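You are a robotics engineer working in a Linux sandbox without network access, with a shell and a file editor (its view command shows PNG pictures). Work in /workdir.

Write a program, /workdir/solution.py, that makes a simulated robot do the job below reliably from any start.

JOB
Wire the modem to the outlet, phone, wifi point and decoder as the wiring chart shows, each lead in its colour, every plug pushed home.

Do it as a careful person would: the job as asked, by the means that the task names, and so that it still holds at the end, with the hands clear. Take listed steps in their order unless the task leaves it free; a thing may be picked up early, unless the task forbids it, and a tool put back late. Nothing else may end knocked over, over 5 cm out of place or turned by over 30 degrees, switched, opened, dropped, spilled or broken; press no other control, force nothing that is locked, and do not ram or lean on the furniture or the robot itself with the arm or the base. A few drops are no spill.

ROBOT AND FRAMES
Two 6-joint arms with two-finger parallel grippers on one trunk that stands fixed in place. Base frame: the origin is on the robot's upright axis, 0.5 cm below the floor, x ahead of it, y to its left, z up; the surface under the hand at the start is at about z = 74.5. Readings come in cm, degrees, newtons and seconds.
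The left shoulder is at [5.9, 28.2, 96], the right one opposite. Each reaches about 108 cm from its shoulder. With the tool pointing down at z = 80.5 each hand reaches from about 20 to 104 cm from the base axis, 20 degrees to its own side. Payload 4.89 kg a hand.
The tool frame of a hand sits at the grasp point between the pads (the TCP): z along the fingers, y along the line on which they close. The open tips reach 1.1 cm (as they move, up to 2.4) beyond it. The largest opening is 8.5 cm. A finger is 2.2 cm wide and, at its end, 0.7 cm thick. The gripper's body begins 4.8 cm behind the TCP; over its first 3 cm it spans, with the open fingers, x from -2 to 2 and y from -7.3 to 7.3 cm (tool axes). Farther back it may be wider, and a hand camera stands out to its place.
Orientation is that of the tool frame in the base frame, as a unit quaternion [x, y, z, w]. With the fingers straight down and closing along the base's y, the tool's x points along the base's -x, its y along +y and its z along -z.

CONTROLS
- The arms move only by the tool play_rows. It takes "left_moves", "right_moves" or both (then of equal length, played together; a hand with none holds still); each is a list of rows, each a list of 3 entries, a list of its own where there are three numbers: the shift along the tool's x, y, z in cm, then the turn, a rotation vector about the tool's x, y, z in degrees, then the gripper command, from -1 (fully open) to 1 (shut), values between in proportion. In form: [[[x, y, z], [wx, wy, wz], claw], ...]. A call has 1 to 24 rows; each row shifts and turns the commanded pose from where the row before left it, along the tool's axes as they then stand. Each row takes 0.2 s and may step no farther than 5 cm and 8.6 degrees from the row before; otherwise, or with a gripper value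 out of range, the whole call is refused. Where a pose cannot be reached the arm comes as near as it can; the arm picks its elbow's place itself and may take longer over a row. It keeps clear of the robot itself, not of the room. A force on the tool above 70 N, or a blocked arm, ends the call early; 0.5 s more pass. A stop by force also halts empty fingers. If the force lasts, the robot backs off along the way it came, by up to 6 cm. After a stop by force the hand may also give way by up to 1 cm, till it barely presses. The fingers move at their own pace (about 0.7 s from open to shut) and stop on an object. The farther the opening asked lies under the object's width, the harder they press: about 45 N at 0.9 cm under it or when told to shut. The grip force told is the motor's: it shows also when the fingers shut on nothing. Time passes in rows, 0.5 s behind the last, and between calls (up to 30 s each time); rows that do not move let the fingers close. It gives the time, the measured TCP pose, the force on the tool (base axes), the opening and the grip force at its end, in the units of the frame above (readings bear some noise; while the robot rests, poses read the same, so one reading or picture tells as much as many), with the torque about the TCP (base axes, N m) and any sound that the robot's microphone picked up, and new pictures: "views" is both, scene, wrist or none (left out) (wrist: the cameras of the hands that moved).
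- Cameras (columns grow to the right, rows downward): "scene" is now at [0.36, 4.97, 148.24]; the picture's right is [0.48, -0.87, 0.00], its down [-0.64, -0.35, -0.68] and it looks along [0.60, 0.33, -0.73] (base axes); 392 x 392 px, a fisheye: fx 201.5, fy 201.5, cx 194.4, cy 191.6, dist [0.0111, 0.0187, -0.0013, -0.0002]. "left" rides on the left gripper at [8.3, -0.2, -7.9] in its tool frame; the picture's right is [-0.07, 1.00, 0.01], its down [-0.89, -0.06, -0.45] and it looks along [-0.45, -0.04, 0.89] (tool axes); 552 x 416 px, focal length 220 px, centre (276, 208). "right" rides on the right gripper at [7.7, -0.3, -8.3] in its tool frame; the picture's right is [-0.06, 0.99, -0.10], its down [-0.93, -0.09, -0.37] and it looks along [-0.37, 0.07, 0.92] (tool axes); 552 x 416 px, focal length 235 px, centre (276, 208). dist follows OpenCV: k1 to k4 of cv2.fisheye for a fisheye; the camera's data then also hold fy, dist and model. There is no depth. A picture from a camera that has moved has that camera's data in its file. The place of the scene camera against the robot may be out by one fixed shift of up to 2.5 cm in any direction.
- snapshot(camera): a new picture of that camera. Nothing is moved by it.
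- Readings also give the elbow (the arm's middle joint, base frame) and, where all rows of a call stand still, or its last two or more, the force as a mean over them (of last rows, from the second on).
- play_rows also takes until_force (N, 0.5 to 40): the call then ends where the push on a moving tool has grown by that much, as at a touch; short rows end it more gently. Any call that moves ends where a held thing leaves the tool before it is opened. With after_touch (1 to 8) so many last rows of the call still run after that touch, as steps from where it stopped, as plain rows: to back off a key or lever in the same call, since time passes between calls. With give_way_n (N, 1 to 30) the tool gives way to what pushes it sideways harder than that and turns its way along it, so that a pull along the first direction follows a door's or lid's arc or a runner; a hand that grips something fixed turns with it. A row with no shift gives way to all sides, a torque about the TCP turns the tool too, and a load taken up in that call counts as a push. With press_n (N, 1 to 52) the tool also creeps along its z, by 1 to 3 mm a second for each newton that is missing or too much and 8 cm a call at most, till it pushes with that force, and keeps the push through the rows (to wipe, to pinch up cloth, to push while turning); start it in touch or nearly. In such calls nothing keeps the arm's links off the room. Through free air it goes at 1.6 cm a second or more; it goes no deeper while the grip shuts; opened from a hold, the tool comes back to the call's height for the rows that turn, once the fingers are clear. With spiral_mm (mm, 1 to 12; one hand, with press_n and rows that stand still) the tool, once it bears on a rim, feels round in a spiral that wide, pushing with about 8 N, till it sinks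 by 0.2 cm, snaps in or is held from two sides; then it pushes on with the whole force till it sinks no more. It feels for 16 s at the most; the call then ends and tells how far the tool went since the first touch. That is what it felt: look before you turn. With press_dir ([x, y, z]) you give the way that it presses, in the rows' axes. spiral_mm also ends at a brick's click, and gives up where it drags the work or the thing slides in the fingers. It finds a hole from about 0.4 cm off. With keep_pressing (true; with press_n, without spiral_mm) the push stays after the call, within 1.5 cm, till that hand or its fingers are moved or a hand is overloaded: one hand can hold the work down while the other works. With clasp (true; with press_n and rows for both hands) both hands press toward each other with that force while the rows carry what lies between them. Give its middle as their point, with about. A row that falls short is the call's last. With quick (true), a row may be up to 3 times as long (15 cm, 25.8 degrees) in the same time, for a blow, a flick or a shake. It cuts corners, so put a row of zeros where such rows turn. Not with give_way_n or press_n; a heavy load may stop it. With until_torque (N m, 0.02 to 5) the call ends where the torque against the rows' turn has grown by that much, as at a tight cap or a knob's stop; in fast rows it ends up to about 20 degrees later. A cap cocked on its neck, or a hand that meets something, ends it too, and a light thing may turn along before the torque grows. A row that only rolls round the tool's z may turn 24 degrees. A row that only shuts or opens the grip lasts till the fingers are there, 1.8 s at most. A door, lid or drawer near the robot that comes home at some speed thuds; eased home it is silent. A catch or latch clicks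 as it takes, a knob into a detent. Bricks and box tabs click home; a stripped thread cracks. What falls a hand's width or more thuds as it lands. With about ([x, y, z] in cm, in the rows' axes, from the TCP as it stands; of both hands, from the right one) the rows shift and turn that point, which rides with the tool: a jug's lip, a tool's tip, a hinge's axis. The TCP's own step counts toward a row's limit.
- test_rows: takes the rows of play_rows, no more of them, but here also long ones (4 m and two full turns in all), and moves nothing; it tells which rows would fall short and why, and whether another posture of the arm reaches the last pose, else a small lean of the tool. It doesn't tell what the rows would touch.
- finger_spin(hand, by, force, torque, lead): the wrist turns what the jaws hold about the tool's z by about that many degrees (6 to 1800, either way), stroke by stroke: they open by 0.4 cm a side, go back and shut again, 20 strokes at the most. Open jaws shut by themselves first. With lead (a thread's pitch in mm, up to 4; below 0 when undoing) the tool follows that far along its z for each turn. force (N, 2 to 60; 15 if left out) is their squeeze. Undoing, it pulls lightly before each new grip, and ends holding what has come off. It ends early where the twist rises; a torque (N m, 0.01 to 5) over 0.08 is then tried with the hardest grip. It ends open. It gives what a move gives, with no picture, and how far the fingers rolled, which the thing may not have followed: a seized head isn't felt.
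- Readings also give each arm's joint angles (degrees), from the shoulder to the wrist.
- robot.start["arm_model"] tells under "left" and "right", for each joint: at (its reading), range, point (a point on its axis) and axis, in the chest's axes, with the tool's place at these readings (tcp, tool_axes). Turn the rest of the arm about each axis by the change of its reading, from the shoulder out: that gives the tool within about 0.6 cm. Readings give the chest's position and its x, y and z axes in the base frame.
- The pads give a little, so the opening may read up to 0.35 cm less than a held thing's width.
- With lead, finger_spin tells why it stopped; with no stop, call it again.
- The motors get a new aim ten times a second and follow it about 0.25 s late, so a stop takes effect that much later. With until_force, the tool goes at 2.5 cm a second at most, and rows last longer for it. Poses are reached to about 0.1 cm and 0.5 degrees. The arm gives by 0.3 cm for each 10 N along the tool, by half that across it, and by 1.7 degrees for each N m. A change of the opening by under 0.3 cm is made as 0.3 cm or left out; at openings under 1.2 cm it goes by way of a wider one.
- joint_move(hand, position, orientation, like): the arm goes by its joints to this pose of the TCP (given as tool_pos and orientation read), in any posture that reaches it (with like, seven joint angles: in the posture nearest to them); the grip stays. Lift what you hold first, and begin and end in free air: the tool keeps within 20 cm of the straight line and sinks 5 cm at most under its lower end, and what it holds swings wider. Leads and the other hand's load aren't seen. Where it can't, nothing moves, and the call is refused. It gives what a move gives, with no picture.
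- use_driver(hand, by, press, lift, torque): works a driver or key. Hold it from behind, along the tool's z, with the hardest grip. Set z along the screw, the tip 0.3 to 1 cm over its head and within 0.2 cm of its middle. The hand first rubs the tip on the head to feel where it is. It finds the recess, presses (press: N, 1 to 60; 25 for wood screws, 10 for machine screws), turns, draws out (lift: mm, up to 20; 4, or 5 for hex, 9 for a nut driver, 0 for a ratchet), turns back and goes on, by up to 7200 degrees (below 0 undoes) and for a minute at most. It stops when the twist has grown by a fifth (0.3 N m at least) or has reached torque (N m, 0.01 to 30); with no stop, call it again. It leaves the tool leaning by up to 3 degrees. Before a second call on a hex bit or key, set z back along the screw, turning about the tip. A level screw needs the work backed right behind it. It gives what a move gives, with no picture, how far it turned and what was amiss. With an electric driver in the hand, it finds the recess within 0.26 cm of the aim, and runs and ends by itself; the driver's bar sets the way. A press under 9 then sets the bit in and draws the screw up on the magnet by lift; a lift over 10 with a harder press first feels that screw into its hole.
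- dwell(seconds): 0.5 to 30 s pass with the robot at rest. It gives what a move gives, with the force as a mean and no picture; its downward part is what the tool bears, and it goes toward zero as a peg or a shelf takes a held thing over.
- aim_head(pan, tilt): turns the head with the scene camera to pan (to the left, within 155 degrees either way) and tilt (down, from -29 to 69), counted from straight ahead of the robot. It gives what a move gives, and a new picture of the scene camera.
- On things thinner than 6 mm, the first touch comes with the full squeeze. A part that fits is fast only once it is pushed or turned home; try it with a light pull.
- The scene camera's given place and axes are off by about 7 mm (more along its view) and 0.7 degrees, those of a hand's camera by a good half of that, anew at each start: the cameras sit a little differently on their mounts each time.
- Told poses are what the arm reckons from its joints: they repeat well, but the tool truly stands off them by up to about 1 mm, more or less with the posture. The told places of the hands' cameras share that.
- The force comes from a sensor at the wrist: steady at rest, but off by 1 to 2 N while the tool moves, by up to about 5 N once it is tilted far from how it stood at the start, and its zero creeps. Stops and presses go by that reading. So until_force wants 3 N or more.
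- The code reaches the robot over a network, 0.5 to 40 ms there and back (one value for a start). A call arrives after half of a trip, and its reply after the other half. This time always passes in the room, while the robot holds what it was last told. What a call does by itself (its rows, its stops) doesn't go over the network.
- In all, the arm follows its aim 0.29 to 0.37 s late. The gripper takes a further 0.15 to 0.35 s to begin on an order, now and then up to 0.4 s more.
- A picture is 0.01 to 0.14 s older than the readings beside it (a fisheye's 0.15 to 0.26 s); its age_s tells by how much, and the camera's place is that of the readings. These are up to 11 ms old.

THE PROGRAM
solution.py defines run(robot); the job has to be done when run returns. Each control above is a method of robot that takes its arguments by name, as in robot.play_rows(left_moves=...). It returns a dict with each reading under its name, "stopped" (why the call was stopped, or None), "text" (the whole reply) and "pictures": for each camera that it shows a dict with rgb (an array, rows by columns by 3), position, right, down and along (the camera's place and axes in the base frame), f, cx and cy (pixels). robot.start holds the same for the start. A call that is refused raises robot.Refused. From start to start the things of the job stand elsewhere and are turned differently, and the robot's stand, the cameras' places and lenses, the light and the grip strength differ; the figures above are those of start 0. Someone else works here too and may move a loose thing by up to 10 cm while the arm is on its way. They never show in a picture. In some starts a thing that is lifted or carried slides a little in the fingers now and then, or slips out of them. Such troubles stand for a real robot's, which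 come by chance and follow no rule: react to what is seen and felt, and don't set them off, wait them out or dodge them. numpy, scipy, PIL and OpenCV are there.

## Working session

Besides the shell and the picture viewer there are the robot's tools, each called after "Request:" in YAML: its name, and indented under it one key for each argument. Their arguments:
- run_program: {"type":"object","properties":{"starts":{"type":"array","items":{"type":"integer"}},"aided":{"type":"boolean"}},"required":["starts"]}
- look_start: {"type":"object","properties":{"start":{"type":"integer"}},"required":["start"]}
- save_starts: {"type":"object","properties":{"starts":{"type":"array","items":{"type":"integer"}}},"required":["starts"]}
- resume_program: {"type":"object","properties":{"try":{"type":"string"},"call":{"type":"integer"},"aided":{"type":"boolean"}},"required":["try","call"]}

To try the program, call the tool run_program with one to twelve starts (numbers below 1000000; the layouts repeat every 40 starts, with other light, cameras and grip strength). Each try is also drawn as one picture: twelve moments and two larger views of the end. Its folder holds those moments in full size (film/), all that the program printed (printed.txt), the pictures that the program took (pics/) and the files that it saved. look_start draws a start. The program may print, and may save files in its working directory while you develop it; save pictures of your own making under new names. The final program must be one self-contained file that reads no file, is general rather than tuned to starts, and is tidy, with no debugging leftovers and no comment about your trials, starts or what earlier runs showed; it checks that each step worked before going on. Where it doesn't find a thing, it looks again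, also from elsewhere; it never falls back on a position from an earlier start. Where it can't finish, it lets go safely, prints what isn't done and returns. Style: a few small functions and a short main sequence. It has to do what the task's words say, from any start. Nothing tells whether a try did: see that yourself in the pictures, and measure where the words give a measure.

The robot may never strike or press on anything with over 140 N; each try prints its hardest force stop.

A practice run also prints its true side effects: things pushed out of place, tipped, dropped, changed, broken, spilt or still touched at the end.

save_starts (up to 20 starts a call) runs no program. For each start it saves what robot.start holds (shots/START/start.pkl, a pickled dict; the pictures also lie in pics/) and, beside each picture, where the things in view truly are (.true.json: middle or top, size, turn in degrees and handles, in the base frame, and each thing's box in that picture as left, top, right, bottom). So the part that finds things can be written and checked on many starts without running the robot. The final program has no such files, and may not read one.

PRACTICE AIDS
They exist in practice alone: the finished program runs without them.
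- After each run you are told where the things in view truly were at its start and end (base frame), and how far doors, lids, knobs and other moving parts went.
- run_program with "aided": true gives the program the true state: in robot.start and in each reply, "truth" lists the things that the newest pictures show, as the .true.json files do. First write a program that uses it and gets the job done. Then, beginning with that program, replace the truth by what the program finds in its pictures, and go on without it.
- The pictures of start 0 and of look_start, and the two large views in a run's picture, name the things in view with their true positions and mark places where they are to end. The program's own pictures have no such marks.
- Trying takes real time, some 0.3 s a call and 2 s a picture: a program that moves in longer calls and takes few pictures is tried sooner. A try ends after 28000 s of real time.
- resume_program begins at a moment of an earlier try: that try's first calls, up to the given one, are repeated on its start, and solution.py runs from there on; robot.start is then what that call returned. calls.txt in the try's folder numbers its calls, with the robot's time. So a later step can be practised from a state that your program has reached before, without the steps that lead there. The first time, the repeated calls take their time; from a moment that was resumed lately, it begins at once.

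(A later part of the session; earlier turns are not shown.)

Request:
run_program:
  starts: [158,159,160,161,162,163,164,165,166,167,168,172]

```text
start 158: the program ran to its end; ended at 944 s after 377 calls; force stops 0; side effects: none; picture: runs/034_start158/film.png
truly, at the start (base frame, cm): grey lead middle [61.2, -42.1, 74.2]; grey plug middle [67.7, -27.9, 74.6], turned -37.0 degrees; grey plug middle [71.6, -32.8, 74.6], turned -28.0 degrees; green lead middle [61.7, 3.6, 74.2]; green plug middle [55.8, -11.4, 74.6], turned 163.0 degrees; green plug middle [64.6, -10.1, 74.6], turned 171.0 degrees; blue lead middle [63.0, -33.9, 74.6]; blue plug middle [65.8, -20.9, 74.6], turned -26.0 degrees; blue plug middle [68.6, -19.7, 74.6], turned -20.0 degrees; yellow lead middle [71.7, 12.2, 74.2]; yellow plug middle [72.3, -3.8, 74.6], turned -174.0 degrees; yellow plug middle [78.7, 0.8, 74.6], turned -176.0 degrees
truly, at the end (base frame, cm): grey lead middle [75.6, 5.2, 76.9]; grey plug middle [84.0, 17.8, 77.4], turned -98.0 degrees; green lead middle [66.5, -2.9, 75.7]; green plug middle [81.7, 4.1, 77.5], turned -100.0 degrees; blue lead middle [63.5, -34.0, 75.5]; blue plug middle [71.7, -53.1, 77.5], turned 79.0 degrees; blue plug middle [77.6, -19.2, 77.4], turned 83.0 degrees; yellow lead middle [65.0, -26.9, 78.2]; yellow plug middle [74.3, -38.3, 77.4], turned -100.0 degrees; yellow plug middle [76.9, -23.3, 77.5], turned -100.0 degrees
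All eight plugs are home.

start 159: the program ran to its end; ended at 1060 s after 418 calls; force stops 0; side effects: none; picture: runs/034_start159/film.png
truly, at the start (base frame, cm): grey lead middle [81.5, -26.1, 73.9]; grey plug middle [74.9, -12.6, 74.2], turned 26.0 degrees; grey plug middle [81.4, -11.5, 74.2], turned 23.0 degrees; green lead middle [57.3, 12.0, 73.9]; green plug middle [56.3, -1.8, 74.2], turned -163.0 degrees; green plug middle [61.2, -3.0, 74.2], turned -175.0 degrees; blue lead middle [60.1, -18.1, 73.9]; blue plug middle [68.2, -6.0, 74.2], turned -40.0 degrees; blue plug middle [71.7, -8.6, 74.2], turned -39.0 degrees; yellow lead middle [80.3, 12.4, 73.9]; yellow plug middle [74.7, 0.1, 74.2], turned 145.0 degrees; yellow plug middle [78.2, -2.5, 74.2], turned 146.0 degrees
truly, at the end (base frame, cm): grey lead middle [73.7, 16.4, 76.1]; grey plug middle [85.6, 30.5, 77.1], turned -86.0 degrees; green lead middle [72.7, 6.7, 75.2]; green plug middle [86.1, 16.6, 77.1], turned -88.0 degrees; blue lead middle [78.8, -24.5, 75.5]; blue plug middle [88.1, -41.3, 77.1], turned -89.0 degrees; yellow lead middle [79.5, -18.9, 75.1]; yellow plug middle [87.6, -26.3, 77.1], turned -90.0 degrees; yellow plug middle [87.1, -11.1, 77.1], turned -88.0 degrees
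All eight plugs are home.

start 160: the program ran to its end; ended at 871 s after 372 calls; force stops 0; side effects: none; picture: runs/034_start160/film.png
truly, at the start (base frame, cm): grey lead middle [82.0, -4.8, 75.0]; grey plug middle [77.8, 9.4, 75.3], turned 22.0 degrees; grey plug middle [76.4, 7.3, 75.2], turned 46.0 degrees; green lead middle [66.6, 33.1, 74.9]; green plug middle [60.1, 19.9, 75.2], turned 162.0 degrees; green plug middle [64.3, 18.6, 75.2], turned 161.0 degrees; blue lead middle [55.5, -8.5, 74.9]; blue plug middle [60.8, 5.1, 75.2], turned -28.0 degrees; blue plug middle [64.8, 3.1, 75.2], turned -26.0 degrees; yellow lead middle [70.5, 26.3, 74.9]; yellow plug middle [63.9, 12.9, 75.2], turned 168.0 degrees; yellow plug middle [71.0, 11.6, 75.2], turned -173.0 degrees
truly, at the end (base frame, cm): grey lead middle [68.9, 24.4, 76.4]; grey plug middle [78.3, 42.2, 78.1], turned -79.0 degrees; grey plug middle [83.5, 13.4, 78.1], turned -80.0 degrees; green lead middle [69.2, 18.8, 76.2]; green plug middle [80.8, 28.4, 78.1], turned -80.0 degrees; blue lead middle [76.9, -13.7, 76.2]; blue plug middle [91.0, -28.7, 78.1], turned -81.0 degrees; yellow lead middle [73.1, -7.7, 76.3]; yellow plug middle [88.4, -13.9, 78.1], turned -79.0 degrees
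All eight plugs are home.

start 161: the program ran to its end; ended at 910 s after 391 calls; force stops 0; side effects: none; picture: runs/034_start161/film.png
truly, at the start (base frame, cm): grey lead middle [74.9, -15.4, 73.5]; grey plug middle [74.3, 0.7, 73.8], turned -7.0 degrees; grey plug middle [83.3, -4.0, 73.8], turned -16.0 degrees; green lead middle [64.7, 23.5, 73.5]; green plug middle [67.8, 9.2, 73.8], turned -159.0 degrees; green plug middle [71.9, 10.8, 73.8], turned -159.0 degrees; blue lead middle [65.8, -3.8, 73.5]; blue plug middle [57.4, 8.2, 73.8], turned 27.0 degrees; blue plug middle [61.3, 10.2, 73.8], turned 27.0 degrees; yellow lead middle [64.6, 40.2, 73.5]; yellow plug middle [68.3, 25.3, 73.8], turned -160.0 degrees; yellow plug middle [76.3, 30.9, 73.8], turned -140.0 degrees
truly, at the end (base frame, cm): grey lead middle [68.4, 31.2, 75.0]; grey plug middle [81.3, 18.8, 76.6], turned -80.0 degrees; grey plug middle [75.4, 47.7, 76.6], turned -78.0 degrees; green lead middle [66.7, 21.9, 74.8]; green plug middle [82.1, 14.9, 76.6], turned -79.0 degrees; green plug middle [78.3, 34.0, 76.6], turned -79.0 degrees; blue lead middle [75.1, -8.1, 74.8]; blue plug middle [82.9, 10.9, 76.6], turned -78.0 degrees; blue plug middle [89.4, -22.8, 76.6], turned -81.0 degrees; yellow lead middle [71.3, -2.9, 74.7]
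All eight plugs are home.

start 162: the program ran to its end; ended at 1115 s after 472 calls; force stops 0; side effects: none; picture: runs/034_start162/film.png
truly, at the start (base frame, cm): grey lead middle [66.9, -28.3, 74.4]; grey plug middle [62.8, -13.4, 74.8], turned 0.0 degrees; grey plug middle [73.3, -14.4, 74.8], turned 4.0 degrees; green lead middle [61.8, 25.5, 74.5]; green plug middle [60.8, 10.4, 74.8], turned -172.0 degrees; green plug middle [65.6, 11.7, 74.8], turned -180.0 degrees; blue lead middle [46.7, -14.7, 74.4]; blue plug middle [54.1, -1.8, 74.8], turned -42.0 degrees; blue plug middle [57.4, -4.7, 74.8], turned -40.0 degrees; yellow lead middle [66.9, 15.0, 74.4]; yellow plug middle [60.6, 1.3, 74.8], turned 169.0 degrees; yellow plug middle [73.0, 0.4, 74.8], turned -149.0 degrees
truly, at the end (base frame, cm): grey lead middle [67.4, 16.4, 75.9]; grey plug middle [80.7, 29.9, 77.7], turned -92.0 degrees; grey plug middle [78.9, 0.8, 77.7], turned -94.0 degrees; green lead middle [66.1, 3.3, 76.0]; green plug middle [79.8, 15.9, 77.7], turned -92.0 degrees; blue lead middle [65.9, -23.9, 75.8]; blue plug middle [76.0, -41.8, 77.7], turned -94.0 degrees; yellow lead middle [63.6, -17.3, 75.9]; yellow plug middle [77.0, -26.9, 77.7], turned -94.0 degrees
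All eight plugs are home.

start 163: the program ran to its end; ended at 825 s after 348 calls; force stops 0; side effects: none; picture: runs/034_start163/film.png
truly, at the start (base frame, cm): grey lead middle [66.8, -18.7, 74.2]; grey plug middle [63.3, -5.4, 74.5], turned 13.0 degrees; grey plug middle [66.9, -3.6, 74.5], turned 21.0 degrees; green lead middle [48.8, 22.6, 74.2]; green plug middle [54.1, 8.0, 74.5], turned -150.0 degrees; green plug middle [60.6, 14.2, 74.5], turned -143.0 degrees; blue lead middle [50.5, -14.2, 74.2]; blue plug middle [49.8, 1.0, 74.5], turned -7.0 degrees; blue plug middle [59.6, -1.9, 74.5], turned -28.0 degrees; yellow lead middle [63.6, 15.6, 74.6]; yellow plug middle [58.2, 2.4, 74.7], turned 173.0 degrees; yellow plug middle [63.5, 0.9, 74.5], turned -168.0 degrees
truly, at the end (base frame, cm): grey lead middle [62.9, 17.8, 75.6]; grey plug middle [75.8, 31.5, 77.3], turned -92.0 degrees; grey plug middle [74.4, 1.9, 77.3], turned -94.0 degrees; green lead middle [62.6, 3.5, 75.9]; green plug middle [74.1, -2.0, 77.2], turned -92.0 degrees; green plug middle [75.2, 17.5, 77.2], turned -92.0 degrees; blue lead middle [61.8, -22.5, 75.5]; blue plug middle [74.0, -5.9, 77.3], turned -93.0 degrees; blue plug middle [72.0, -40.4, 77.2], turned -94.0 degrees; yellow lead middle [59.6, -15.4, 75.5]; yellow plug middle [72.9, -25.4, 77.2], turned -93.0 degrees
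All eight plugs are home.

start 164: the program ran to its end; ended at 938 s after 375 calls; force stops 0; side effects: none; picture: runs/034_start164/film.png
truly, at the start (base frame, cm): grey lead middle [70.6, -10.1, 75.2]; grey plug middle [62.5, 1.3, 75.5], turned 28.0 degrees; grey plug middle [69.0, 3.4, 75.5], turned 85.0 degrees; green lead middle [51.7, 37.8, 75.1]; green plug middle [50.4, 24.0, 75.5], turned -166.0 degrees; green plug middle [58.3, 23.4, 75.5], turned -158.0 degrees; blue lead middle [63.3, -1.9, 75.1]; blue plug middle [61.1, 12.5, 75.5], turned 3.0 degrees; blue plug middle [64.8, 12.3, 75.5], turned 20.0 degrees; yellow lead middle [66.2, 40.8, 75.1]; yellow plug middle [58.8, 29.1, 75.5], turned 141.0 degrees; yellow plug middle [65.7, 25.2, 75.5], turned 161.0 degrees
truly, at the end (base frame, cm): grey lead middle [59.5, 36.4, 76.6]; grey plug middle [69.6, 50.5, 78.3], turned -83.0 degrees; grey plug middle [72.4, 21.2, 78.2], turned -84.0 degrees; green lead middle [58.2, 26.1, 76.3]; green plug middle [72.8, 17.2, 78.3], turned -85.0 degrees; green plug middle [71.0, 36.6, 78.2], turned -85.0 degrees; blue lead middle [63.7, -4.9, 76.5]; blue plug middle [73.2, 13.2, 78.3], turned -84.0 degrees; blue plug middle [76.3, -21.1, 78.2], turned -85.0 degrees; yellow lead middle [64.9, 1.7, 76.5]; yellow plug middle [73.5, 9.2, 78.3], turned -85.0 degrees
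All eight plugs are home.

start 165: the program ran to its end; ended at 1270 s after 570 calls; force stops 0; side effects: none; picture: runs/034_start165/film.png
truly, at the start (base frame, cm): grey lead middle [62.2, -33.3, 73.8]; grey plug middle [64.1, -19.6, 73.9], turned -18.0 degrees; grey plug middle [72.7, -22.0, 74.0], turned -68.0 degrees; green lead middle [48.8, 7.0, 73.5]; green plug middle [47.8, -6.1, 73.8], turned -157.0 degrees; green plug middle [51.1, -8.2, 73.8], turned -174.0 degrees; blue lead middle [58.7, -39.5, 73.5]; blue plug middle [56.5, -23.4, 73.8], turned 4.0 degrees; blue plug middle [69.0, -28.4, 73.9], turned -29.0 degrees; yellow lead middle [67.3, -2.1, 73.7]; yellow plug middle [61.9, -16.9, 73.9], turned 151.0 degrees; yellow plug middle [60.9, -11.2, 73.8], turned 120.0 degrees
truly, at the end (base frame, cm): grey lead middle [66.6, 4.3, 75.0]; grey plug middle [80.0, 15.5, 76.6], turned -99.0 degrees; grey plug middle [75.6, -13.6, 76.6], turned -101.0 degrees; green lead middle [67.5, -3.9, 76.3]; green plug middle [75.0, -17.6, 76.6], turned -100.0 degrees; blue lead middle [60.6, -35.8, 74.9]; blue plug middle [74.4, -21.6, 76.6], turned -98.0 degrees; blue plug middle [69.0, -55.6, 76.6], turned -100.0 degrees; yellow lead middle [58.7, -31.7, 74.8]; yellow plug middle [71.4, -40.8, 76.6], turned -99.0 degrees; yellow plug middle [73.7, -25.6, 76.6], turned -98.0 degrees
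All eight plugs are home.

start 166: the program ran to its end; ended at 875 s after 359 calls; force stops 0; side effects: none; picture: runs/034_start166/film.png
truly, at the start (base frame, cm): grey lead middle [76.1, -33.7, 73.8]; grey plug middle [75.3, -19.5, 74.2], turned 7.0 degrees; grey plug middle [78.0, -19.1, 74.2], turned -3.0 degrees; green lead middle [58.7, 12.2, 73.8]; green plug middle [55.8, -3.0, 74.2], turned 175.0 degrees; green plug middle [62.4, -1.5, 74.2], turned -179.0 degrees; blue lead middle [70.2, -14.1, 73.8]; blue plug middle [69.5, -1.0, 74.2], turned 26.0 degrees; blue plug middle [79.8, -2.9, 74.2], turned 3.0 degrees; yellow lead middle [62.4, 28.5, 73.9]; yellow plug middle [60.6, 13.6, 74.2], turned -173.0 degrees; yellow plug middle [68.7, 14.9, 74.2], turned -175.0 degrees
truly, at the end (base frame, cm): grey lead middle [68.1, 20.3, 75.2]; grey plug middle [79.0, 6.2, 76.9], turned -88.0 degrees; grey plug middle [77.3, 35.7, 76.9], turned -87.0 degrees; green lead middle [65.1, 11.2, 75.1]; green plug middle [79.3, 2.2, 76.9], turned -87.0 degrees; blue lead middle [69.9, -18.6, 75.1]; blue plug middle [79.5, -1.8, 76.9], turned -86.0 degrees; blue plug middle [81.3, -36.2, 76.9], turned -87.0 degrees; yellow lead middle [66.2, -14.1, 75.1]; yellow plug middle [80.6, -21.2, 76.9], turned -87.0 degrees
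All eight plugs are home.

start 167: the program ran to its end; ended at 823 s after 345 calls; force stops 0; side effects: none; picture: runs/034_start167/film.png
truly, at the start (base frame, cm): grey lead middle [62.3, -46.0, 74.3]; grey plug middle [60.4, -32.3, 74.6], turned 25.0 degrees; grey plug middle [66.6, -31.6, 74.6], turned -6.0 degrees; green lead middle [62.3, 1.7, 74.3]; green plug middle [52.6, -9.1, 74.6], turned 153.0 degrees; green plug middle [57.3, -12.3, 74.6], turned 145.0 degrees; blue lead middle [52.5, -33.7, 74.3]; blue plug middle [56.5, -19.3, 74.6], turned -11.0 degrees; blue plug middle [63.7, -23.8, 74.6], turned -39.0 degrees; yellow lead middle [73.8, -3.1, 74.3]; yellow plug middle [64.3, -13.0, 74.6], turned 146.0 degrees; yellow plug middle [67.9, -17.5, 74.6], turned 150.0 degrees
truly, at the end (base frame, cm): grey lead middle [71.3, 0.0, 75.5]; grey plug middle [86.6, 10.8, 77.4], turned -104.0 degrees; grey plug middle [79.4, -17.8, 77.4], turned -105.0 degrees; green lead middle [67.5, -9.0, 75.6]; green plug middle [78.4, -21.7, 77.4], turned -105.0 degrees; blue lead middle [64.8, -40.2, 75.6]; blue plug middle [68.7, -58.9, 77.4], turned -107.0 degrees; blue plug middle [77.4, -25.6, 77.4], turned -104.0 degrees; yellow lead middle [61.2, -34.5, 76.1]; yellow plug middle [76.3, -29.4, 77.4], turned -104.0 degrees; yellow plug middle [72.5, -44.5, 77.4], turned -104.0 degrees
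All eight plugs are home.

start 168: the program ran to its end; ended at 840 s after 359 calls; force stops 0; side effects: none; picture: runs/034_start168/film.png
truly, at the start (base frame, cm): grey lead middle [72.4, -29.2, 76.7]; grey plug middle [68.8, -15.4, 73.9], turned -1.0 degrees; grey plug middle [72.4, -18.1, 73.9], turned 17.0 degrees; green lead middle [56.6, 5.7, 73.5]; green plug middle [45.2, -5.5, 73.9], turned 141.0 degrees; green plug middle [56.4, -9.1, 73.9], turned 154.0 degrees; blue lead middle [59.4, -43.2, 73.5]; blue plug middle [56.7, -28.6, 73.9], turned 7.0 degrees; blue plug middle [59.8, -28.9, 73.9], turned 1.0 degrees; yellow lead middle [64.3, 21.5, 73.5]; yellow plug middle [68.3, 8.4, 73.9], turned -149.0 degrees; yellow plug middle [70.8, 7.6, 73.9], turned -159.0 degrees
truly, at the end (base frame, cm): grey lead middle [68.8, 12.7, 75.5]; grey plug middle [76.9, 25.9, 76.8], turned 85.0 degrees; green lead middle [61.3, 3.2, 74.9]; green plug middle [75.8, 12.0, 76.8], turned -95.0 degrees; blue lead middle [61.2, -27.9, 74.9]; blue plug middle [71.0, -45.8, 76.8], turned -95.0 degrees; yellow lead middle [63.4, -21.4, 75.0]; yellow plug middle [72.3, -30.9, 76.8], turned -95.0 degrees
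All eight plugs are home.

start 172: the program ran to its end; ended at 4266 s after 2226 calls; force stops 0; side effects: none; picture: runs/034_start172/film.png
truly, at the start (base frame, cm): grey lead middle [80.7, -9.9, 75.2]; grey plug middle [74.2, 4.1, 75.5], turned 45.0 degrees; grey plug middle [75.3, -1.0, 75.4], turned 74.0 degrees; green lead middle [49.6, 40.4, 75.0]; green plug middle [56.1, 26.5, 75.4], turned -147.0 degrees; green plug middle [57.8, 29.6, 75.4], turned -163.0 degrees; blue lead middle [66.8, -0.3, 75.0]; blue plug middle [57.9, 11.4, 75.4], turned 22.0 degrees; blue plug middle [65.8, 15.2, 75.4], turned 12.0 degrees; yellow lead middle [59.0, 43.9, 75.0]; yellow plug middle [64.2, 28.9, 75.4], turned -137.0 degrees; yellow plug middle [73.4, 38.0, 75.4], turned -130.0 degrees
truly, at the end (base frame, cm): grey lead middle [76.2, 3.0, 75.2]; grey plug middle [73.5, 17.7, 75.6], turned 34.0 degrees; grey plug middle [72.7, 14.7, 75.4], turned 45.0 degrees; green lead middle [69.2, 27.0, 76.6]; green plug middle [83.6, 21.1, 78.3], turned -83.0 degrees; blue lead middle [75.1, -1.5, 76.4]; blue plug middle [84.1, 17.0, 78.3], turned -82.0 degrees; blue plug middle [88.6, -17.1, 78.3], turned -83.0 degrees; yellow lead middle [71.6, 4.3, 76.5]; yellow plug middle [86.6, -2.2, 78.3], turned -83.0 degrees; yellow plug middle [84.7, 12.9, 78.3], turned -83.0 degrees
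Not plugged in: DSL, outlet
```

```bash
cd /workdir && ls runs | tail -15 && ls runs/034_start172 && cat runs/034_start172/printed.txt && wc -l solution.py && diff solution.py dev/final_033.py && echo same && wc -l runs/034_start172/calls.txt && ls runs/034_start172/pics | wc -l
```

```text
033_start155
033_start156
033_start157
034_start158
034_start159
034_start160
034_start161
034_start162
034_start163
034_start164
034_start165
034_start166
034_start167
034_start168
034_start172
calls.txt
film
film.png
pics
printed.txt
solution.py
Not plugged in: DSL, outlet
1171 solution.py
same
2226 runs/034_start172/calls.txt
1774
```

View /workdir/runs/034_start172/film.png

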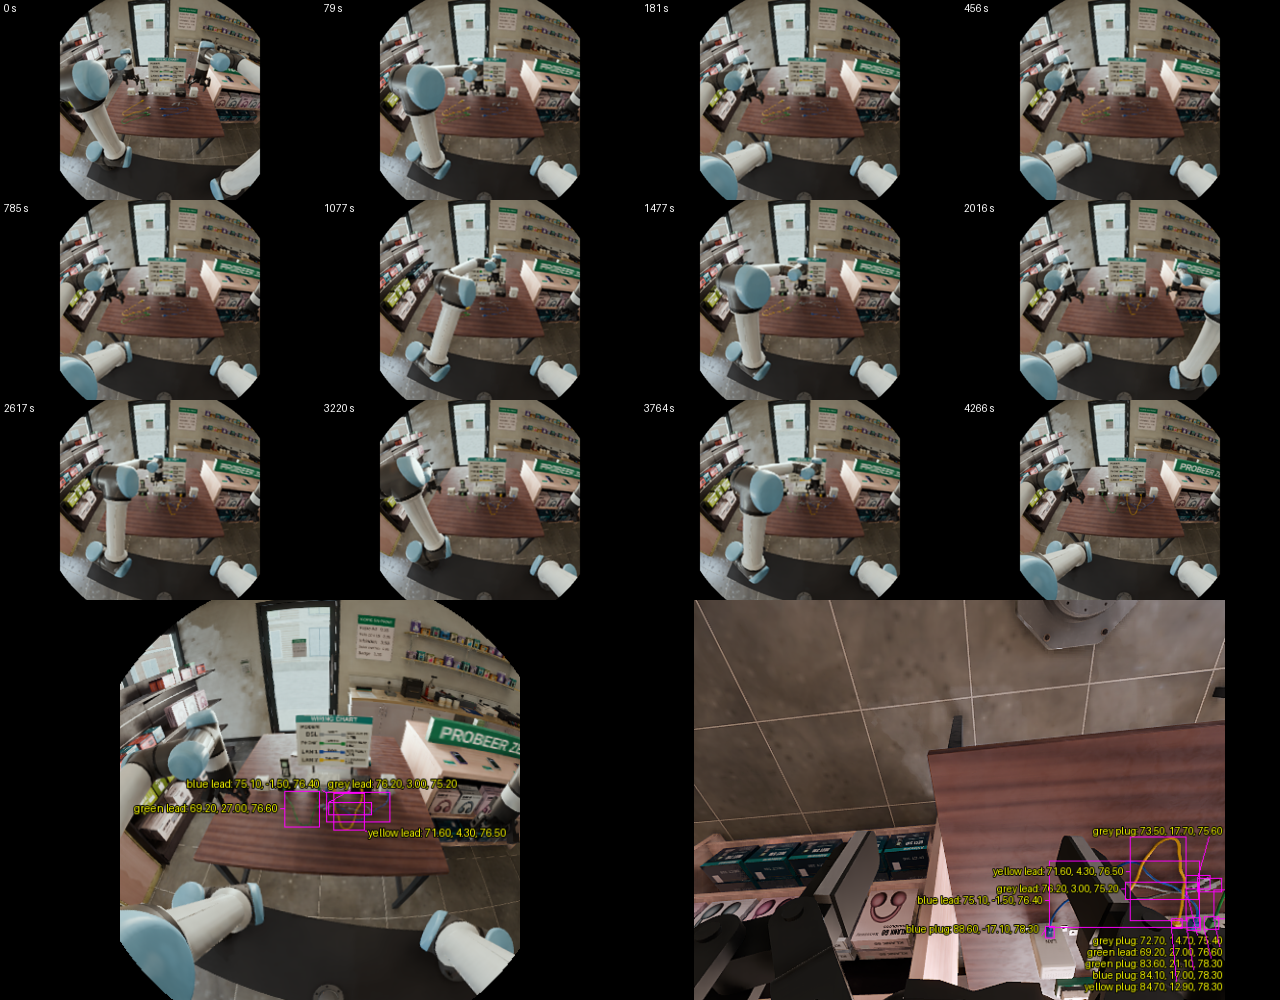

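```bash
cd /workdir && cat dev/a_core.py && cat dev/b_see.py | head -330
```

```text
"""Wires the modem to the outlet, phone, wifi point and decoder.

Lengths are in cm, angles in degrees. Once the modem is found, all work is done in the bench
frame: its origin is on the table under the modem's ports, x points into the sockets, z up.
"""
import contextlib
import itertools
from typing import NamedTuple

import cv2
import numpy as np
from scipy.optimize import least_squares
from scipy.spatial import cKDTree
from scipy.spatial.transform import Rotation

X, Y, Z = np.eye(3)
random = np.random.default_rng(0)

# The wiring chart: the two sockets of each lead, and its colour (matt, and with a sheen on it).
WIRING = [("DSL", "outlet"), ("PHONE", "phone"), ("LAN 1", "wifi point"), ("LAN 2", "decoder")]
LEAD_COLOURS = {"grey": [(116, 113, 102), (100, 92, 86)], "green": [(44, 108, 52), (76, 120, 72)],
                "blue": [(30, 66, 122), (55, 80, 128)], "yellow": [(182, 148, 42), (174, 136, 96)]}
GREY = 0

# The kit at scale 1. The scale of this kit is measured from the spacing of the modem's ports.
PORTS = {"DSL": 6.0, "PHONE": 2.0, "LAN 1": -2.0, "LAN 2": -6.0}
SOCKET_SIZE, SOCKET_HEIGHT = (1.3, 0.95), 3.44
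HOUSINGS = {"modem": (11.5, 9.0, 6.3), "outlet": (4.5, 3.8, 7.6), "phone": (10.0, 4.8, 6.3),
            "decoder": (10.0, 5.6, 6.3), "wifi point": (6.5, 3.8, 11.3)}  # depth, half width, height
NOSE, FRONT, REAR = 2.33, 1.05, -1.35  # where a plug's metal nose and its body end
HALF_WIDTH, HALF_HEIGHT, CORD_WIDTH = 0.72, 0.67, 0.6

# The robot.
REACH, WIDE = 88.0, 8.5
TIP = 2.35  # how far the nearly shut fingers reach beyond the grasp point
FORCES = (28, 40, 52)  # a plug is pushed with these in turn, till it snaps home
TOOL_AXES = np.diag([-1.0, 1.0, -1.0])


class GiveUp(Exception):
    """The job cannot go on."""


# Geometry, cameras and arms

def unit(vector):
    return vector / np.linalg.norm(vector, axis=-1, keepdims=True)


def heading(yaw):
    return np.stack([np.cos(np.radians(yaw)), np.sin(np.radians(yaw)), np.zeros_like(yaw)], -1)


def bearing(vector):
    return np.degrees(np.arctan2(vector[1], vector[0]))


def wrap(angle, around=0.0):
    return (angle - around + 180) % 360 - 180 + around


def span(reach, step):
    """Evenly spaced values from -reach to reach."""
    count = round(reach / step)
    return np.arange(-count, count + 1) * float(step)


def corners(xs, ys, zs):
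    return np.array(list(itertools.product(xs, ys, zs)), float)


def turn(angles):
    """The rotation for (yaw, roll, pitch); pitch lifts the x axis."""
    return Rotation.from_euler("ZXY", np.multiply(angles, [1, 1, -1]), degrees=True).as_matrix()


def angles_of(axes):
    return Rotation.from_matrix(axes).as_euler("ZXY", degrees=True) * [1, 1, -1]


class Pose(NamedTuple):
    """A place and its axes. A hand's x points away from its camera and its z up the fingers."""
    at: np.ndarray
    axes: np.ndarray

    def place(self, points):
        return self.at + np.asarray(points) @ self.axes.T

    def then(self, other):
        return Pose(self.place(other.at), self.axes @ other.axes)

    def inverse(self):
        return Pose(-self.at @ self.axes, self.axes.T)

    def shifted(self, shift):
        return Pose(self.at + shift, self.axes)


def pose(at, yaw=0.0, roll=0.0, pitch=0.0):
    return Pose(np.array(at, float), turn([yaw, roll, pitch]))


def told_camera(picture):
    return Pose(picture["position"], np.column_stack([picture[k] for k in ("right", "down", "along")]))


class View:
    """A hand camera's picture and the pose that it was taken from."""

    def __init__(self, picture, frame, mount_error):
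        self.picture, self.rgb = picture, picture["rgb"]
        self.camera = frame.then(told_camera(picture)).then(mount_error)

    def pixels(self, points):
        local = (points - self.camera.at) @ self.camera.axes
        middle = np.array([self.picture["cx"], self.picture["cy"]]) - 0.5
        return middle + self.picture["f"] * local[..., :2] / np.maximum(local[..., 2:], 0.1)

    def sample(self, image, grid):
        return cv2.remap(image, self.pixels(grid).astype(np.float32), None, cv2.INTER_LINEAR)

    def fill(self, image, points, value):
        """Paints the outline of the solid that these points span."""
        cv2.fillConvexPoly(image, cv2.convexHull(self.pixels(points).round().astype(np.int32)), value)


def spares_table(hand):
    """Whether the forearm stays off the table with the hand tilted like this."""
    return hand.place([-10, 0, 24])[2] > 10


class Arm:
    """One arm with its gripper and camera. frame takes its readings to the working frame."""

    def __init__(self, robot, name, side):
        self.robot, self.name, self.side = robot, name, side
        self.frame = self.mount_error = pose([0, 0, 0])
        self.claw, self.snagged, self.snapped = -1.0, False, False
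        self.read(robot.start)
        self.camera = self.hand.inverse().then(self.look().camera)

    def read(self, reply):
        self.reply = reply
        self.opening = reply[f"{self.name}_opening"]
        self.snapped |= "snap" in str(reply.get("heard"))
        return not reply["stopped"]

    @property
    def hand(self):
        axes = Rotation.from_quat(self.reply[f"{self.name}_orientation"]).as_matrix() @ TOOL_AXES
        return self.frame.then(Pose(np.array(self.reply[f"{self.name}_tool_pos"]), axes))

    @property
    def force(self):
        return self.frame.axes @ self.reply[f"{self.name}_wrist_force"]

    def look(self):
        return View(self.robot.snapshot(camera=self.name)["pictures"][self.name], self.frame, self.mount_error)

    def stretch(self, hand):
        """Distance and direction in which the arm has to stretch for this pose."""
        column = self.robot.start["arm_model"][self.name]["point"][0]
        out = hand.place([0, 0, 24]) - self.frame.place(np.add(column, self.robot.start["chest position"]))
        return np.linalg.norm(out), bearing(out) + self.side * np.degrees(13.3 / np.linalg.norm(out[:2]))

    def angles(self, hand):
        """Yaw, roll and pitch, with the yaw counted the way that the wrist can turn."""
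        yaw, roll, pitch = angles_of(hand.axes)
        return np.array([wrap(yaw, self.stretch(hand)[1]), roll, pitch])

    def reaches(self, hand, spare=0.0):
        distance, direction = self.stretch(hand)
        apart = np.linalg.norm((hand.at - self.parking(-self.side).at)[:2])
        twist = abs(self.angles(hand)[0] - direction)
        return distance < REACH - spare and twist < 165 - 3 * spare and apart > 26 + spare / 2 and spares_table(hand)

    def play(self, rows, **options):
        return self.read(self.robot.play_rows(**{f"{self.name}_moves": rows}, **options))

    def rest(self, rows=1, **options):
        return self.play([[[0, 0, 0], [0, 0, 0], self.claw]] * rows, **options)

    def open(self, width):
        """Sets the opening that the fingers take with the next move."""
        self.claw = 1 - 2 * width / WIDE

    def grip(self, width):
        self.open(width)
        self.rest()

    def roll(self, angle):
        count = int(np.ceil(abs(angle) / 8))
        self.play([[[0, 0, 0], [0, 0, angle / count], self.claw]] * count)

    def push(self, force, rows=3, **options):
        """Presses toward the sockets."""
        self.rest(rows, press_n=force, press_dir=(TOOL_AXES @ self.hand.axes[0]).tolist(), **options)

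    def rows_to(self, goal, step):
        start = self.hand
        first, last = self.angles(start), self.angles(goal)
        count = int(np.ceil(max(np.linalg.norm(goal.at - start.at) / step, abs(last - first).sum() / 8, 1)))
        shares = np.cumsum([0] + [1] * count + [0.5, 0.15] * (count > 1))
        path = [pose(start.at + share * (goal.at - start.at), *(first + share * (last - first)))
                for share in shares / shares[-1]]
        steps = [a.inverse().then(b) for a, b in itertools.pairwise(path)]
        return [[(TOOL_AXES @ s.at).tolist(),
                 (TOOL_AXES @ Rotation.from_matrix(s.axes).as_rotvec(degrees=True)).tolist(), self.claw]
                for s in steps]

    def go(self, goal, step=4.5, **options):
        """Moves straight to the pose. False if something stopped the hand on the way."""
        rows = self.rows_to(goal, step)
        moved = all(self.play(rows[i:i + 24], **options) for i in range(0, len(rows), 24))
        log_move(self, goal, moved, options)
        return moved and np.linalg.norm(self.hand.at - goal.at) < 1

    def aimed(self, eye, target, spin=0.0):
        """The hand's pose that puts its camera at eye, looking at target."""
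        along = unit(np.subtract(target, eye))
        right = unit(np.cross(Z, along))
        axes = np.column_stack([right, np.cross(along, right), along]) @ turn([spin, 0, 0])
        return Pose(np.array(eye, float), axes).then(self.camera.inverse())

    def look_from(self, hand):
        self.open(WIDE)
        self.go(hand)
        return self.look()

    def parking(self, side):
        return self.frame.then(pose([38, 40 * side, 108]))

    def park(self, **options):
        goal = self.parking(self.side)
        if np.linalg.norm(goal.at - self.hand.at) > 3:
            self.open(WIDE)
            self.go(goal, **options)


# Finding the sockets

def pattern(cell, half_width, half_height, boxes):
    """A template made of boxes, each given as (y, z, width, height, brightness)."""
    y, z = np.meshgrid(span(half_width, cell), span(half_height, cell))
    image = sum(value * np.clip((width / 2 - abs(y - at_y)) / cell + 0.5, 0, 1)
                * np.clip((height / 2 - abs(z - at_z)) / cell + 0.5, 0, 1)
                for at_y, at_z, width, height, value in boxes)
    return cell, cv2.GaussianBlur(image.astype(np.float32), None, max(0.07 / cell, 0.7))


MODEM_FACE = pattern(0.2, 7.6, 2.0, [box for y in PORTS.values()
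                                     for box in ((y, 0, *SOCKET_SIZE, -1), (y, 1.5, 2.7, 0.8, -0.3))])
WHITE_FACE = pattern(0.1, 2.2, 2.2, [(0, 0, *SOCKET_SIZE, -1), (0, 1.6, 2.7, 0.8, -0.3)])
BLACK_FACE = pattern(0.1, 2.2, 2.2, [(0, 0, *SOCKET_SIZE, -0.6), (0, 0, 1.5, 1.15, 0.4), (0, 1.6, 2.7, 0.8, 1)])
WHITE_SOCKET = pattern(0.03, 1.3, 1.0, [(0, 0, *SOCKET_SIZE, -1)])
BLACK_SOCKET = pattern(0.03, 1.2, 0.9, [(0, 0, 1.22, 0.87, -1), (0, 0, 1.45, 1.1, 1)])
# How each device and its socket look, and about how far beside the modem to look for it.
DEVICES = {"outlet": (WHITE_FACE, WHITE_SOCKET, 36), "phone": (BLACK_FACE, BLACK_SOCKET, 21),
           "decoder": (BLACK_FACE, BLACK_SOCKET, -21), "wifi point": (WHITE_FACE, WHITE_SOCKET, -36)}
# From where the left camera looks at the sockets, at which y, and how it is spun. The right one mirrors it.
STATIONS = [((-34, 12, 20), 6, 0), ((-19, -10, 12), 0, 0), ((-16, 2, 22), 0, 0),
            ((-23, 2, 14), 0, 45), ((-23, 4, 14), 0, -45), ((-19, 14, 11), 4, 0),
            ((-19, 12, 11), 19, 0), ((-19, 26, 10), 28, 0), ((-19, 38, 10), 30, 0)]


def sweep(views, sought, centre, reach, yaws=(0.0,), slack=0):
    """Score, place and yaw of the upright face near centre on which the views best show a pattern."""
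    cell, template = sought
    greys = [cv2.cvtColor(view.rgb, cv2.COLOR_RGB2GRAY).astype(np.float32) for view in views]
    rows, columns = np.array(template.shape) // 2
    y, z = np.meshgrid(span(reach[1] + columns * cell, cell), span(reach[2] + rows * cell, cell))
    best = (-1.0, centre, 0.0)
    for yaw, depth in itertools.product(yaws, span(reach[0], cell * (2 + slack))):
        grid = centre + depth * heading(yaw) + y[..., None] * heading(yaw + 90) + z[..., None] * Z
        scores = [cv2.matchTemplate(view.sample(grey, grid), template, cv2.TM_CCOEFF_NORMED)
                  for view, grey in zip(views, greys)]
        score = np.mean([0.2 * s + 0.8 * cv2.dilate(s, np.ones((2 * slack + 1,) * 2)) for s in scores], 0)
        row, column = np.unravel_index(score.argmax(), score.shape)
        if score[row, column] > best[0]:
            best = (score[row, column], grid[row + rows, column + columns], yaw)
    return best


def find_modem(arms):
    """A first guess at the bench frame, in the base frame, from a picture of each hand."""
    for back, height in ((45, 102), (50, 96), (40, 108)):
        views = [arm.look_from(arm.aimed([back, 18 * arm.side, height], [85, 8 * arm.side, 88])) for arm in arms]
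        score, centre, yaw = sweep(views, MODEM_FACE, np.array([85, 0, 78]), (22, 42, 1.8), span(28, 4), slack=5)
        log("modem", score, centre, yaw)
        if score > 0.5:
            return pose(centre - SOCKET_HEIGHT * Z, yaw)
    raise GiveUp("the modem was not found")


def port_sightings(view):
    """(y of the port, its pixel) for each port of the modem, if the view shows its whole face."""
    whole, centre, yaw = sweep([view], MODEM_FACE, SOCKET_HEIGHT * Z, (2.8, 3, 2.2), span(6, 3))
    found = [(y, *sweep([view], WHITE_SOCKET, centre + y * heading(yaw + 90), (0, 0.7, 0.6), [yaw])[:2])
             for y in PORTS.values()]
    return [(y, view.pixels(at)) for y, score, at in found if whole > 0.65 and score > 0.85]


def calibrate(arm, views):
    """Fits the bench frame and the camera's mount error to the ports as seen. Gives the kit's scale."""
    sightings = [(view.picture, y, pixel) for view in views for y, pixel in port_sightings(view)]

    def unpack(x):
        return pose(x[:3], x[3]).then(arm.frame), pose(x[4:7], *x[7:10]), 1 + x[10] / 10

    def misfit(x):
        frame, mount_error, scale = unpack(x)
        return np.concatenate([View(picture, frame, mount_error).pixels(scale * (y * Y + SOCKET_HEIGHT * Z)) - pixel
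                               for picture, y, pixel in sightings] + [0.3 * x[4:], 0.01 * x[:4]])

    fit = least_squares(misfit, least_squares(misfit, np.zeros(11), loss="soft_l1").x, loss="cauchy", f_scale=0.7)
    log("calibrate", arm.name, len(sightings), np.median(abs(fit.fun)), abs(fit.fun).max(), fit.x)
    if len(sightings) < 18 or np.percentile(abs(fit.fun), 90) > 0.7 or abs(fit.x[4:]).max() > 2:
        return None
    arm.frame, arm.mount_error, scale = unpack(fit.x)
    return scale


def survey_side(arm):
    """Calibrates the arm's camera and finds the sockets of the modem and of the devices on its side."""
    for shift in ([0, 0, 0], [-2, 2, 3], [1, -2, 5]):
        views = [arm.look_from(arm.aimed(np.add(eye, shift) * [1, arm.side, 1], [0, y * arm.side, 6], spin))
                 for eye, y, spin in STATIONS]
        scale = calibrate(arm, views)
        if scale is None:
            continue
        views = [View(view.picture, arm.frame, arm.mount_error) for view in views[-3:]]
        sockets = {name: scale * (y * Y + SOCKET_HEIGHT * Z) for name, y in PORTS.items()}
        for name, (face, socket, y) in DEVICES.items():
            if y * arm.side > 0:
                score, at, _ = sweep(views, face, y * Y + SOCKET_HEIGHT * Z, (3, 6, 0.8))
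                fine, at, _ = sweep(views, socket, at, (0.4, 0.3, 0.3))
                log(name, score, fine, at, scale * SOCKET_HEIGHT)
                if min(score, fine) > 0.5:
                    sockets[name] = at
        if len(sockets) == len(PORTS) + 2:
            return scale, sockets
    raise GiveUp(f"the sockets on the {arm.name} were not found")


class Bench:
    """The scale of the kit, its sockets, and the devices as boxes from one corner to the other."""

    def __init__(self, scale, sockets):
        self.scale, self.sockets, boxes = scale, sockets, []
        for name, (depth, half, height) in HOUSINGS.items():
            housing = [(0, -half, 0), (depth, half, height)]
            feet = [(depth / 2 - 1.3, -half - 2.3, 0), (depth / 2 + 1.3, half + 2.3, 0.3)]
            handset = [(4.5, -2.4, height), (depth, 2.4, 19.5)]
            parts = [housing, feet, handset] if name == "phone" else [housing, feet]
            boxes += [sockets.get(name, Z) * [1, 1, 0] + scale * np.array(part) for part in parts]
        chart = [(12, -30, 0), (30, 30, 60)]
        self.boxes = np.array([*boxes, chart])
        self.home = set()  # the sockets whose plugs are home
        self.last_seen = {}  # for each lead, where to look first

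    def seated_boxes(self):
        return [self.sockets[name] + [(-4.5, -0.8, -0.7), (0, 0.8, 0.7)] for name in self.home]

    def clears(self, points, margin=0.25):
        points, boxes = np.reshape(points, (-1, 1, 3)), np.array([*self.boxes, *self.seated_boxes()])
        return not ((points > boxes[:, 0] - margin) & (points < boxes[:, 1] + margin)).all(-1).any()


def measure_bench(arms):
    """Puts both arms into the bench frame and finds all sockets."""
    guess, scales, sockets = find_modem(arms), [], {}
    for arm in arms:
        arm.frame = guess.inverse()
    for arm, other in (arms, arms[::-1]):
        other.park()
        scale, found = survey_side(arm)
        scales.append(scale)
        sockets.update(found)
    return Bench(np.mean(scales), sockets)


# Finding the leads

OPPONENTS = np.float32([[0.707, -0.707, 0], [0.408, 0.408, -0.816], [0.2, 0.2, 0.2]])


def colour_shares(rgb, table):
    """For each pixel, how far (0 to 1) it departs from the table's colour toward each lead's."""
    tones = np.float32([*itertools.chain(*LEAD_COLOURS.values()), (0, 0, 0)])
    light = (table.mean(-1)[..., None, None] / 60 + 0.01) ** 0.55
    expected = (np.minimum(light * tones, 250) - table[..., None, :]) @ OPPONENTS.T
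    change = (rgb - table) @ OPPONENTS.T
    length = np.linalg.norm(expected, axis=-1) + 1e-3
    along = np.einsum("...ck,...k->...c", expected, change) / length
    cosine = along / (np.linalg.norm(change, axis=-1, keepdims=True) + 1e-3)
    likeness = np.exp(14 * (cosine - 0.5) - abs(along / length - 1))
    shares = np.clip(1.7 * along / (length + 8) - 0.4, 0, 1) * likeness / (likeness.sum(-1, keepdims=True) + 1)
    return shares[..., 0:-1:2] + shares[..., 1::2]


class Sight:
    """A view with its pixels told apart by the leads' colours."""

    def __init__(self, view, bench):
        self.view, self.scale = view, bench.scale
        devices = np.zeros(view.rgb.shape[:2], np.uint8)
        for box in bench.boxes:
            view.fill(devices, corners(*box.T), 1)
        free = np.float32((devices == 0) & (view.rgb.max(-1) > 35))[..., None]
        around = cv2.blur(np.dstack([free * view.rgb, free + 1e-3]), (51, 51))
        table = np.where(free, view.rgb, around[..., :3] / around[..., 3:]).astype(np.uint8)
        table = cv2.medianBlur(table, int(1500 / max(view.camera.at[2], 10)) | 1).astype(np.float32)
        self.shares = np.ascontiguousarray(colour_shares(view.rgb, table))
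        self.shares[devices > 0, GREY] *= 0.3
        for box in bench.seated_boxes():
            view.fill(self.shares, corners(*box.T), 0)
        tones = cv2.GaussianBlur(view.rgb @ OPPONENTS.T * np.float32([1, 1, 1.5]), None, 0.7)
        self.layers = [np.dstack([tones, share]) for share in np.moveaxis(self.shares, -1, 0)]


class Edge(NamedTuple):
    """A piece of a plug's outline. It runs along the plug's axis (x) and out from it (in half widths of its part)."""
    part: int
    x: tuple
    out: tuple
    weight: float
    facing: int = 0
    nearer: tuple = (0, 0)  # how much nearer than the axis it lies when seen from behind and from ahead


BODY, METAL, ROUND = range(3)
OUTLINE = Edge(*map(np.array, zip(
    Edge(METAL, (NOSE - 0.1, NOSE - 0.1), (0.1, 0.7), 0.3, 1, (0.3, -0.3)),
    Edge(METAL, (FRONT + 0.35, NOSE - 0.3), (1, 1), 0.6),
    Edge(BODY, (FRONT, FRONT), (0.1, 0.8), 0.5, 1, (0.62, 0.4)),
    Edge(BODY, (0, FRONT - 0.25), (1, 1), 0.7),
    Edge(BODY, (REAR + 0.25, -0.3), (1, 1), 0.7),
    Edge(BODY, (REAR, REAR), (0.68, 0.88), 0.3, -1, (-0.62, 0.62)),
    Edge(ROUND, (REAR - 0.3, REAR - 1.3), (0.41, 0.25), 0.7),
    Edge(ROUND, (REAR - 1.5, REAR - 2.3), (0.23, 0.23), 0.3))))
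SECTIONS = np.transpose([(0.58, 0.51, 0.11), (0.55, 0.28, 0), (0, 0, 1)])
CORE = corners((-1.0, -0.15, 0.7), (-0.45, 0, 0.45), [0])
BARE_METAL = corners([NOSE - 0.2], span(0.8, 0.2), [0])


def plug_scores(sight, colour, poses, slack):
    """How well the sight shows a plug at each of the poses (x, y, z, yaw, roll, pitch); about 1 for a plain one."""
    along, across, up = turn(poses[:, 3:]).transpose(2, 0, 1)
    eye = sight.view.camera.at - poses[:, :3]
    aside = unit(np.cross(eye, along))
    seen_axes = sight.scale * np.stack([along, aside, np.cross(along, aside)], 1)

    def sample(points):
        return sight.view.sample(sight.layers[colour], poses[:, None, :3] + points @ seen_axes)

    turned = abs(np.stack([np.sum(aside * across, 1), np.sum(aside * up, 1)], 1))
    halves = (turned @ SECTIONS[:2] + SECTIONS[2])[:, OUTLINE.part]
    nearer = OUTLINE.nearer.T[(np.sum(eye * along, 1) > 0).astype(int)]
    margin = slack + 0.006 * np.linalg.norm(eye[0])
    merit = 0
    for side in (-1, 1):
        inside, outside = (
            sample(np.stack(np.broadcast_arrays(
                np.linspace(*OUTLINE.x.T, 4) + step * OUTLINE.facing,
                side * (np.linspace(*OUTLINE.out.T, 4) * halves[:, None] + step * (OUTLINE.facing == 0)),
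                nearer[:, None]), -1).reshape(len(poses), -1, 3)).reshape(len(poses), 4, -1, 4).mean(1)
            for step in (-margin, margin))
        contrast = np.linalg.norm((inside - outside)[..., :3], axis=-1)
        merit += contrast / (contrast + 25) + (OUTLINE.part != METAL) * (0.7 * inside[..., 3] - 0.5 * outside[..., 3])
    core, nose = (sample(points)[..., 3].mean(1) for points in (CORE, BARE_METAL + (colour == GREY) * X))
    return np.average(merit / 2, 1, OUTLINE.weight) * np.sqrt(0.05 + core) * np.minimum(1.05 - 0.5 * nose, 1)


class Plug(NamedTuple):
    score: float
    pose: Pose
    colour: int


def likeliest(plugs):
    return max(plugs, key=lambda plug: plug.score)


def ranked(plugs):
    return sorted(plugs, key=lambda plug: -plug.score)


def fit_plug(sights, colour, guess, spread):
    """The plug that the sights best show within about spread of the guess."""
    best = np.array([[*guess.at, *angles_of(guess.axes)]])
    for shrink in np.geomspace(1, 0.02, 12):
        count = int(150 + 900 * shrink)
        trials = best[random.integers(len(best), size=count)] + shrink * random.normal(size=(count, 6)) * spread
        trials = np.vstack([best, trials])
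        trials[:, 4:] = np.clip(trials[:, 4:], [-50, -75], 50)
        scores = np.mean([plug_scores(sight, colour, trials, 0.15 * shrink) for sight in sights], 0)
        best = trials[np.argsort(-scores)[:count // 20]]
    return Plug(scores.max(), pose(best[0, :3], *best[0, 3:]), colour)


def plan_view(centre, reach, cell, height):
    """A level grid of points around centre."""
    x, y = np.meshgrid(centre[0] + span(reach, cell), centre[1] + span(reach, cell), indexing="ij")
    return np.dstack([x, y, np.full_like(x, height)])


def loose_plugs(sight):
    """What looks like a plug lying on the table, the likeliest first."""
    grid = plan_view(sight.view.camera.at, 0.8 * sight.view.camera.at[2], 0.2, HALF_HEIGHT * sight.scale)
    shares = cv2.GaussianBlur(sight.view.sample(sight.shares, grid), None, 1.0)
    thick = cv2.erode(shares.sum(-1), cv2.getStructuringElement(cv2.MORPH_ELLIPSE, (5, 5)))
    found = []
    for colour in range(len(LEAD_COLOURS)):
        blobs = cv2.GaussianBlur(thick * shares[..., colour], None, 2.0) * (grid[..., 0] < 9)
        peaks = (blobs == cv2.dilate(blobs, np.ones((7, 7)))) & (blobs > 0.08)
        for seed in grid[peaks][np.argsort(-blobs[peaks])[:8]]:
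            rough = fit_plug([sight], colour, pose(seed), [0.7, 0.7, 0, 150, 0, 0]).pose
            found += [fit_plug([sight], colour, guess, [0.7, 0.7, 0, 10, 0, 0])
                      for guess in (rough, rough.then(pose([-0.3, 0, 0], 180)))]
    twins = [fit_plug([sight], plug.colour, plug.pose.then(pose(aside * Y)), [0.4, 0.4, 0, 10, 0, 0])
             for plug in distinct(found) if plug.score > 0.7 for aside in (-1.9, 1.9)]
    return distinct(found + twins)


def distinct(plugs):
    """The plugs, the likeliest first, without those that lie on a likelier one."""
    kept = []
    for plug in ranked(plugs):
        rivals = [other for other in kept if other.colour == plug.colour or other.score > plug.score + 0.25]
        if all((abs(other.pose.inverse().place(plug.pose.at))[:2] > [3, 1.1]).any() for other in rivals):
            kept.append(plug)
    return kept
```

```bash
cd /workdir && cat dev/b_see.py | tail -n +331
```

```text
(no output)
```

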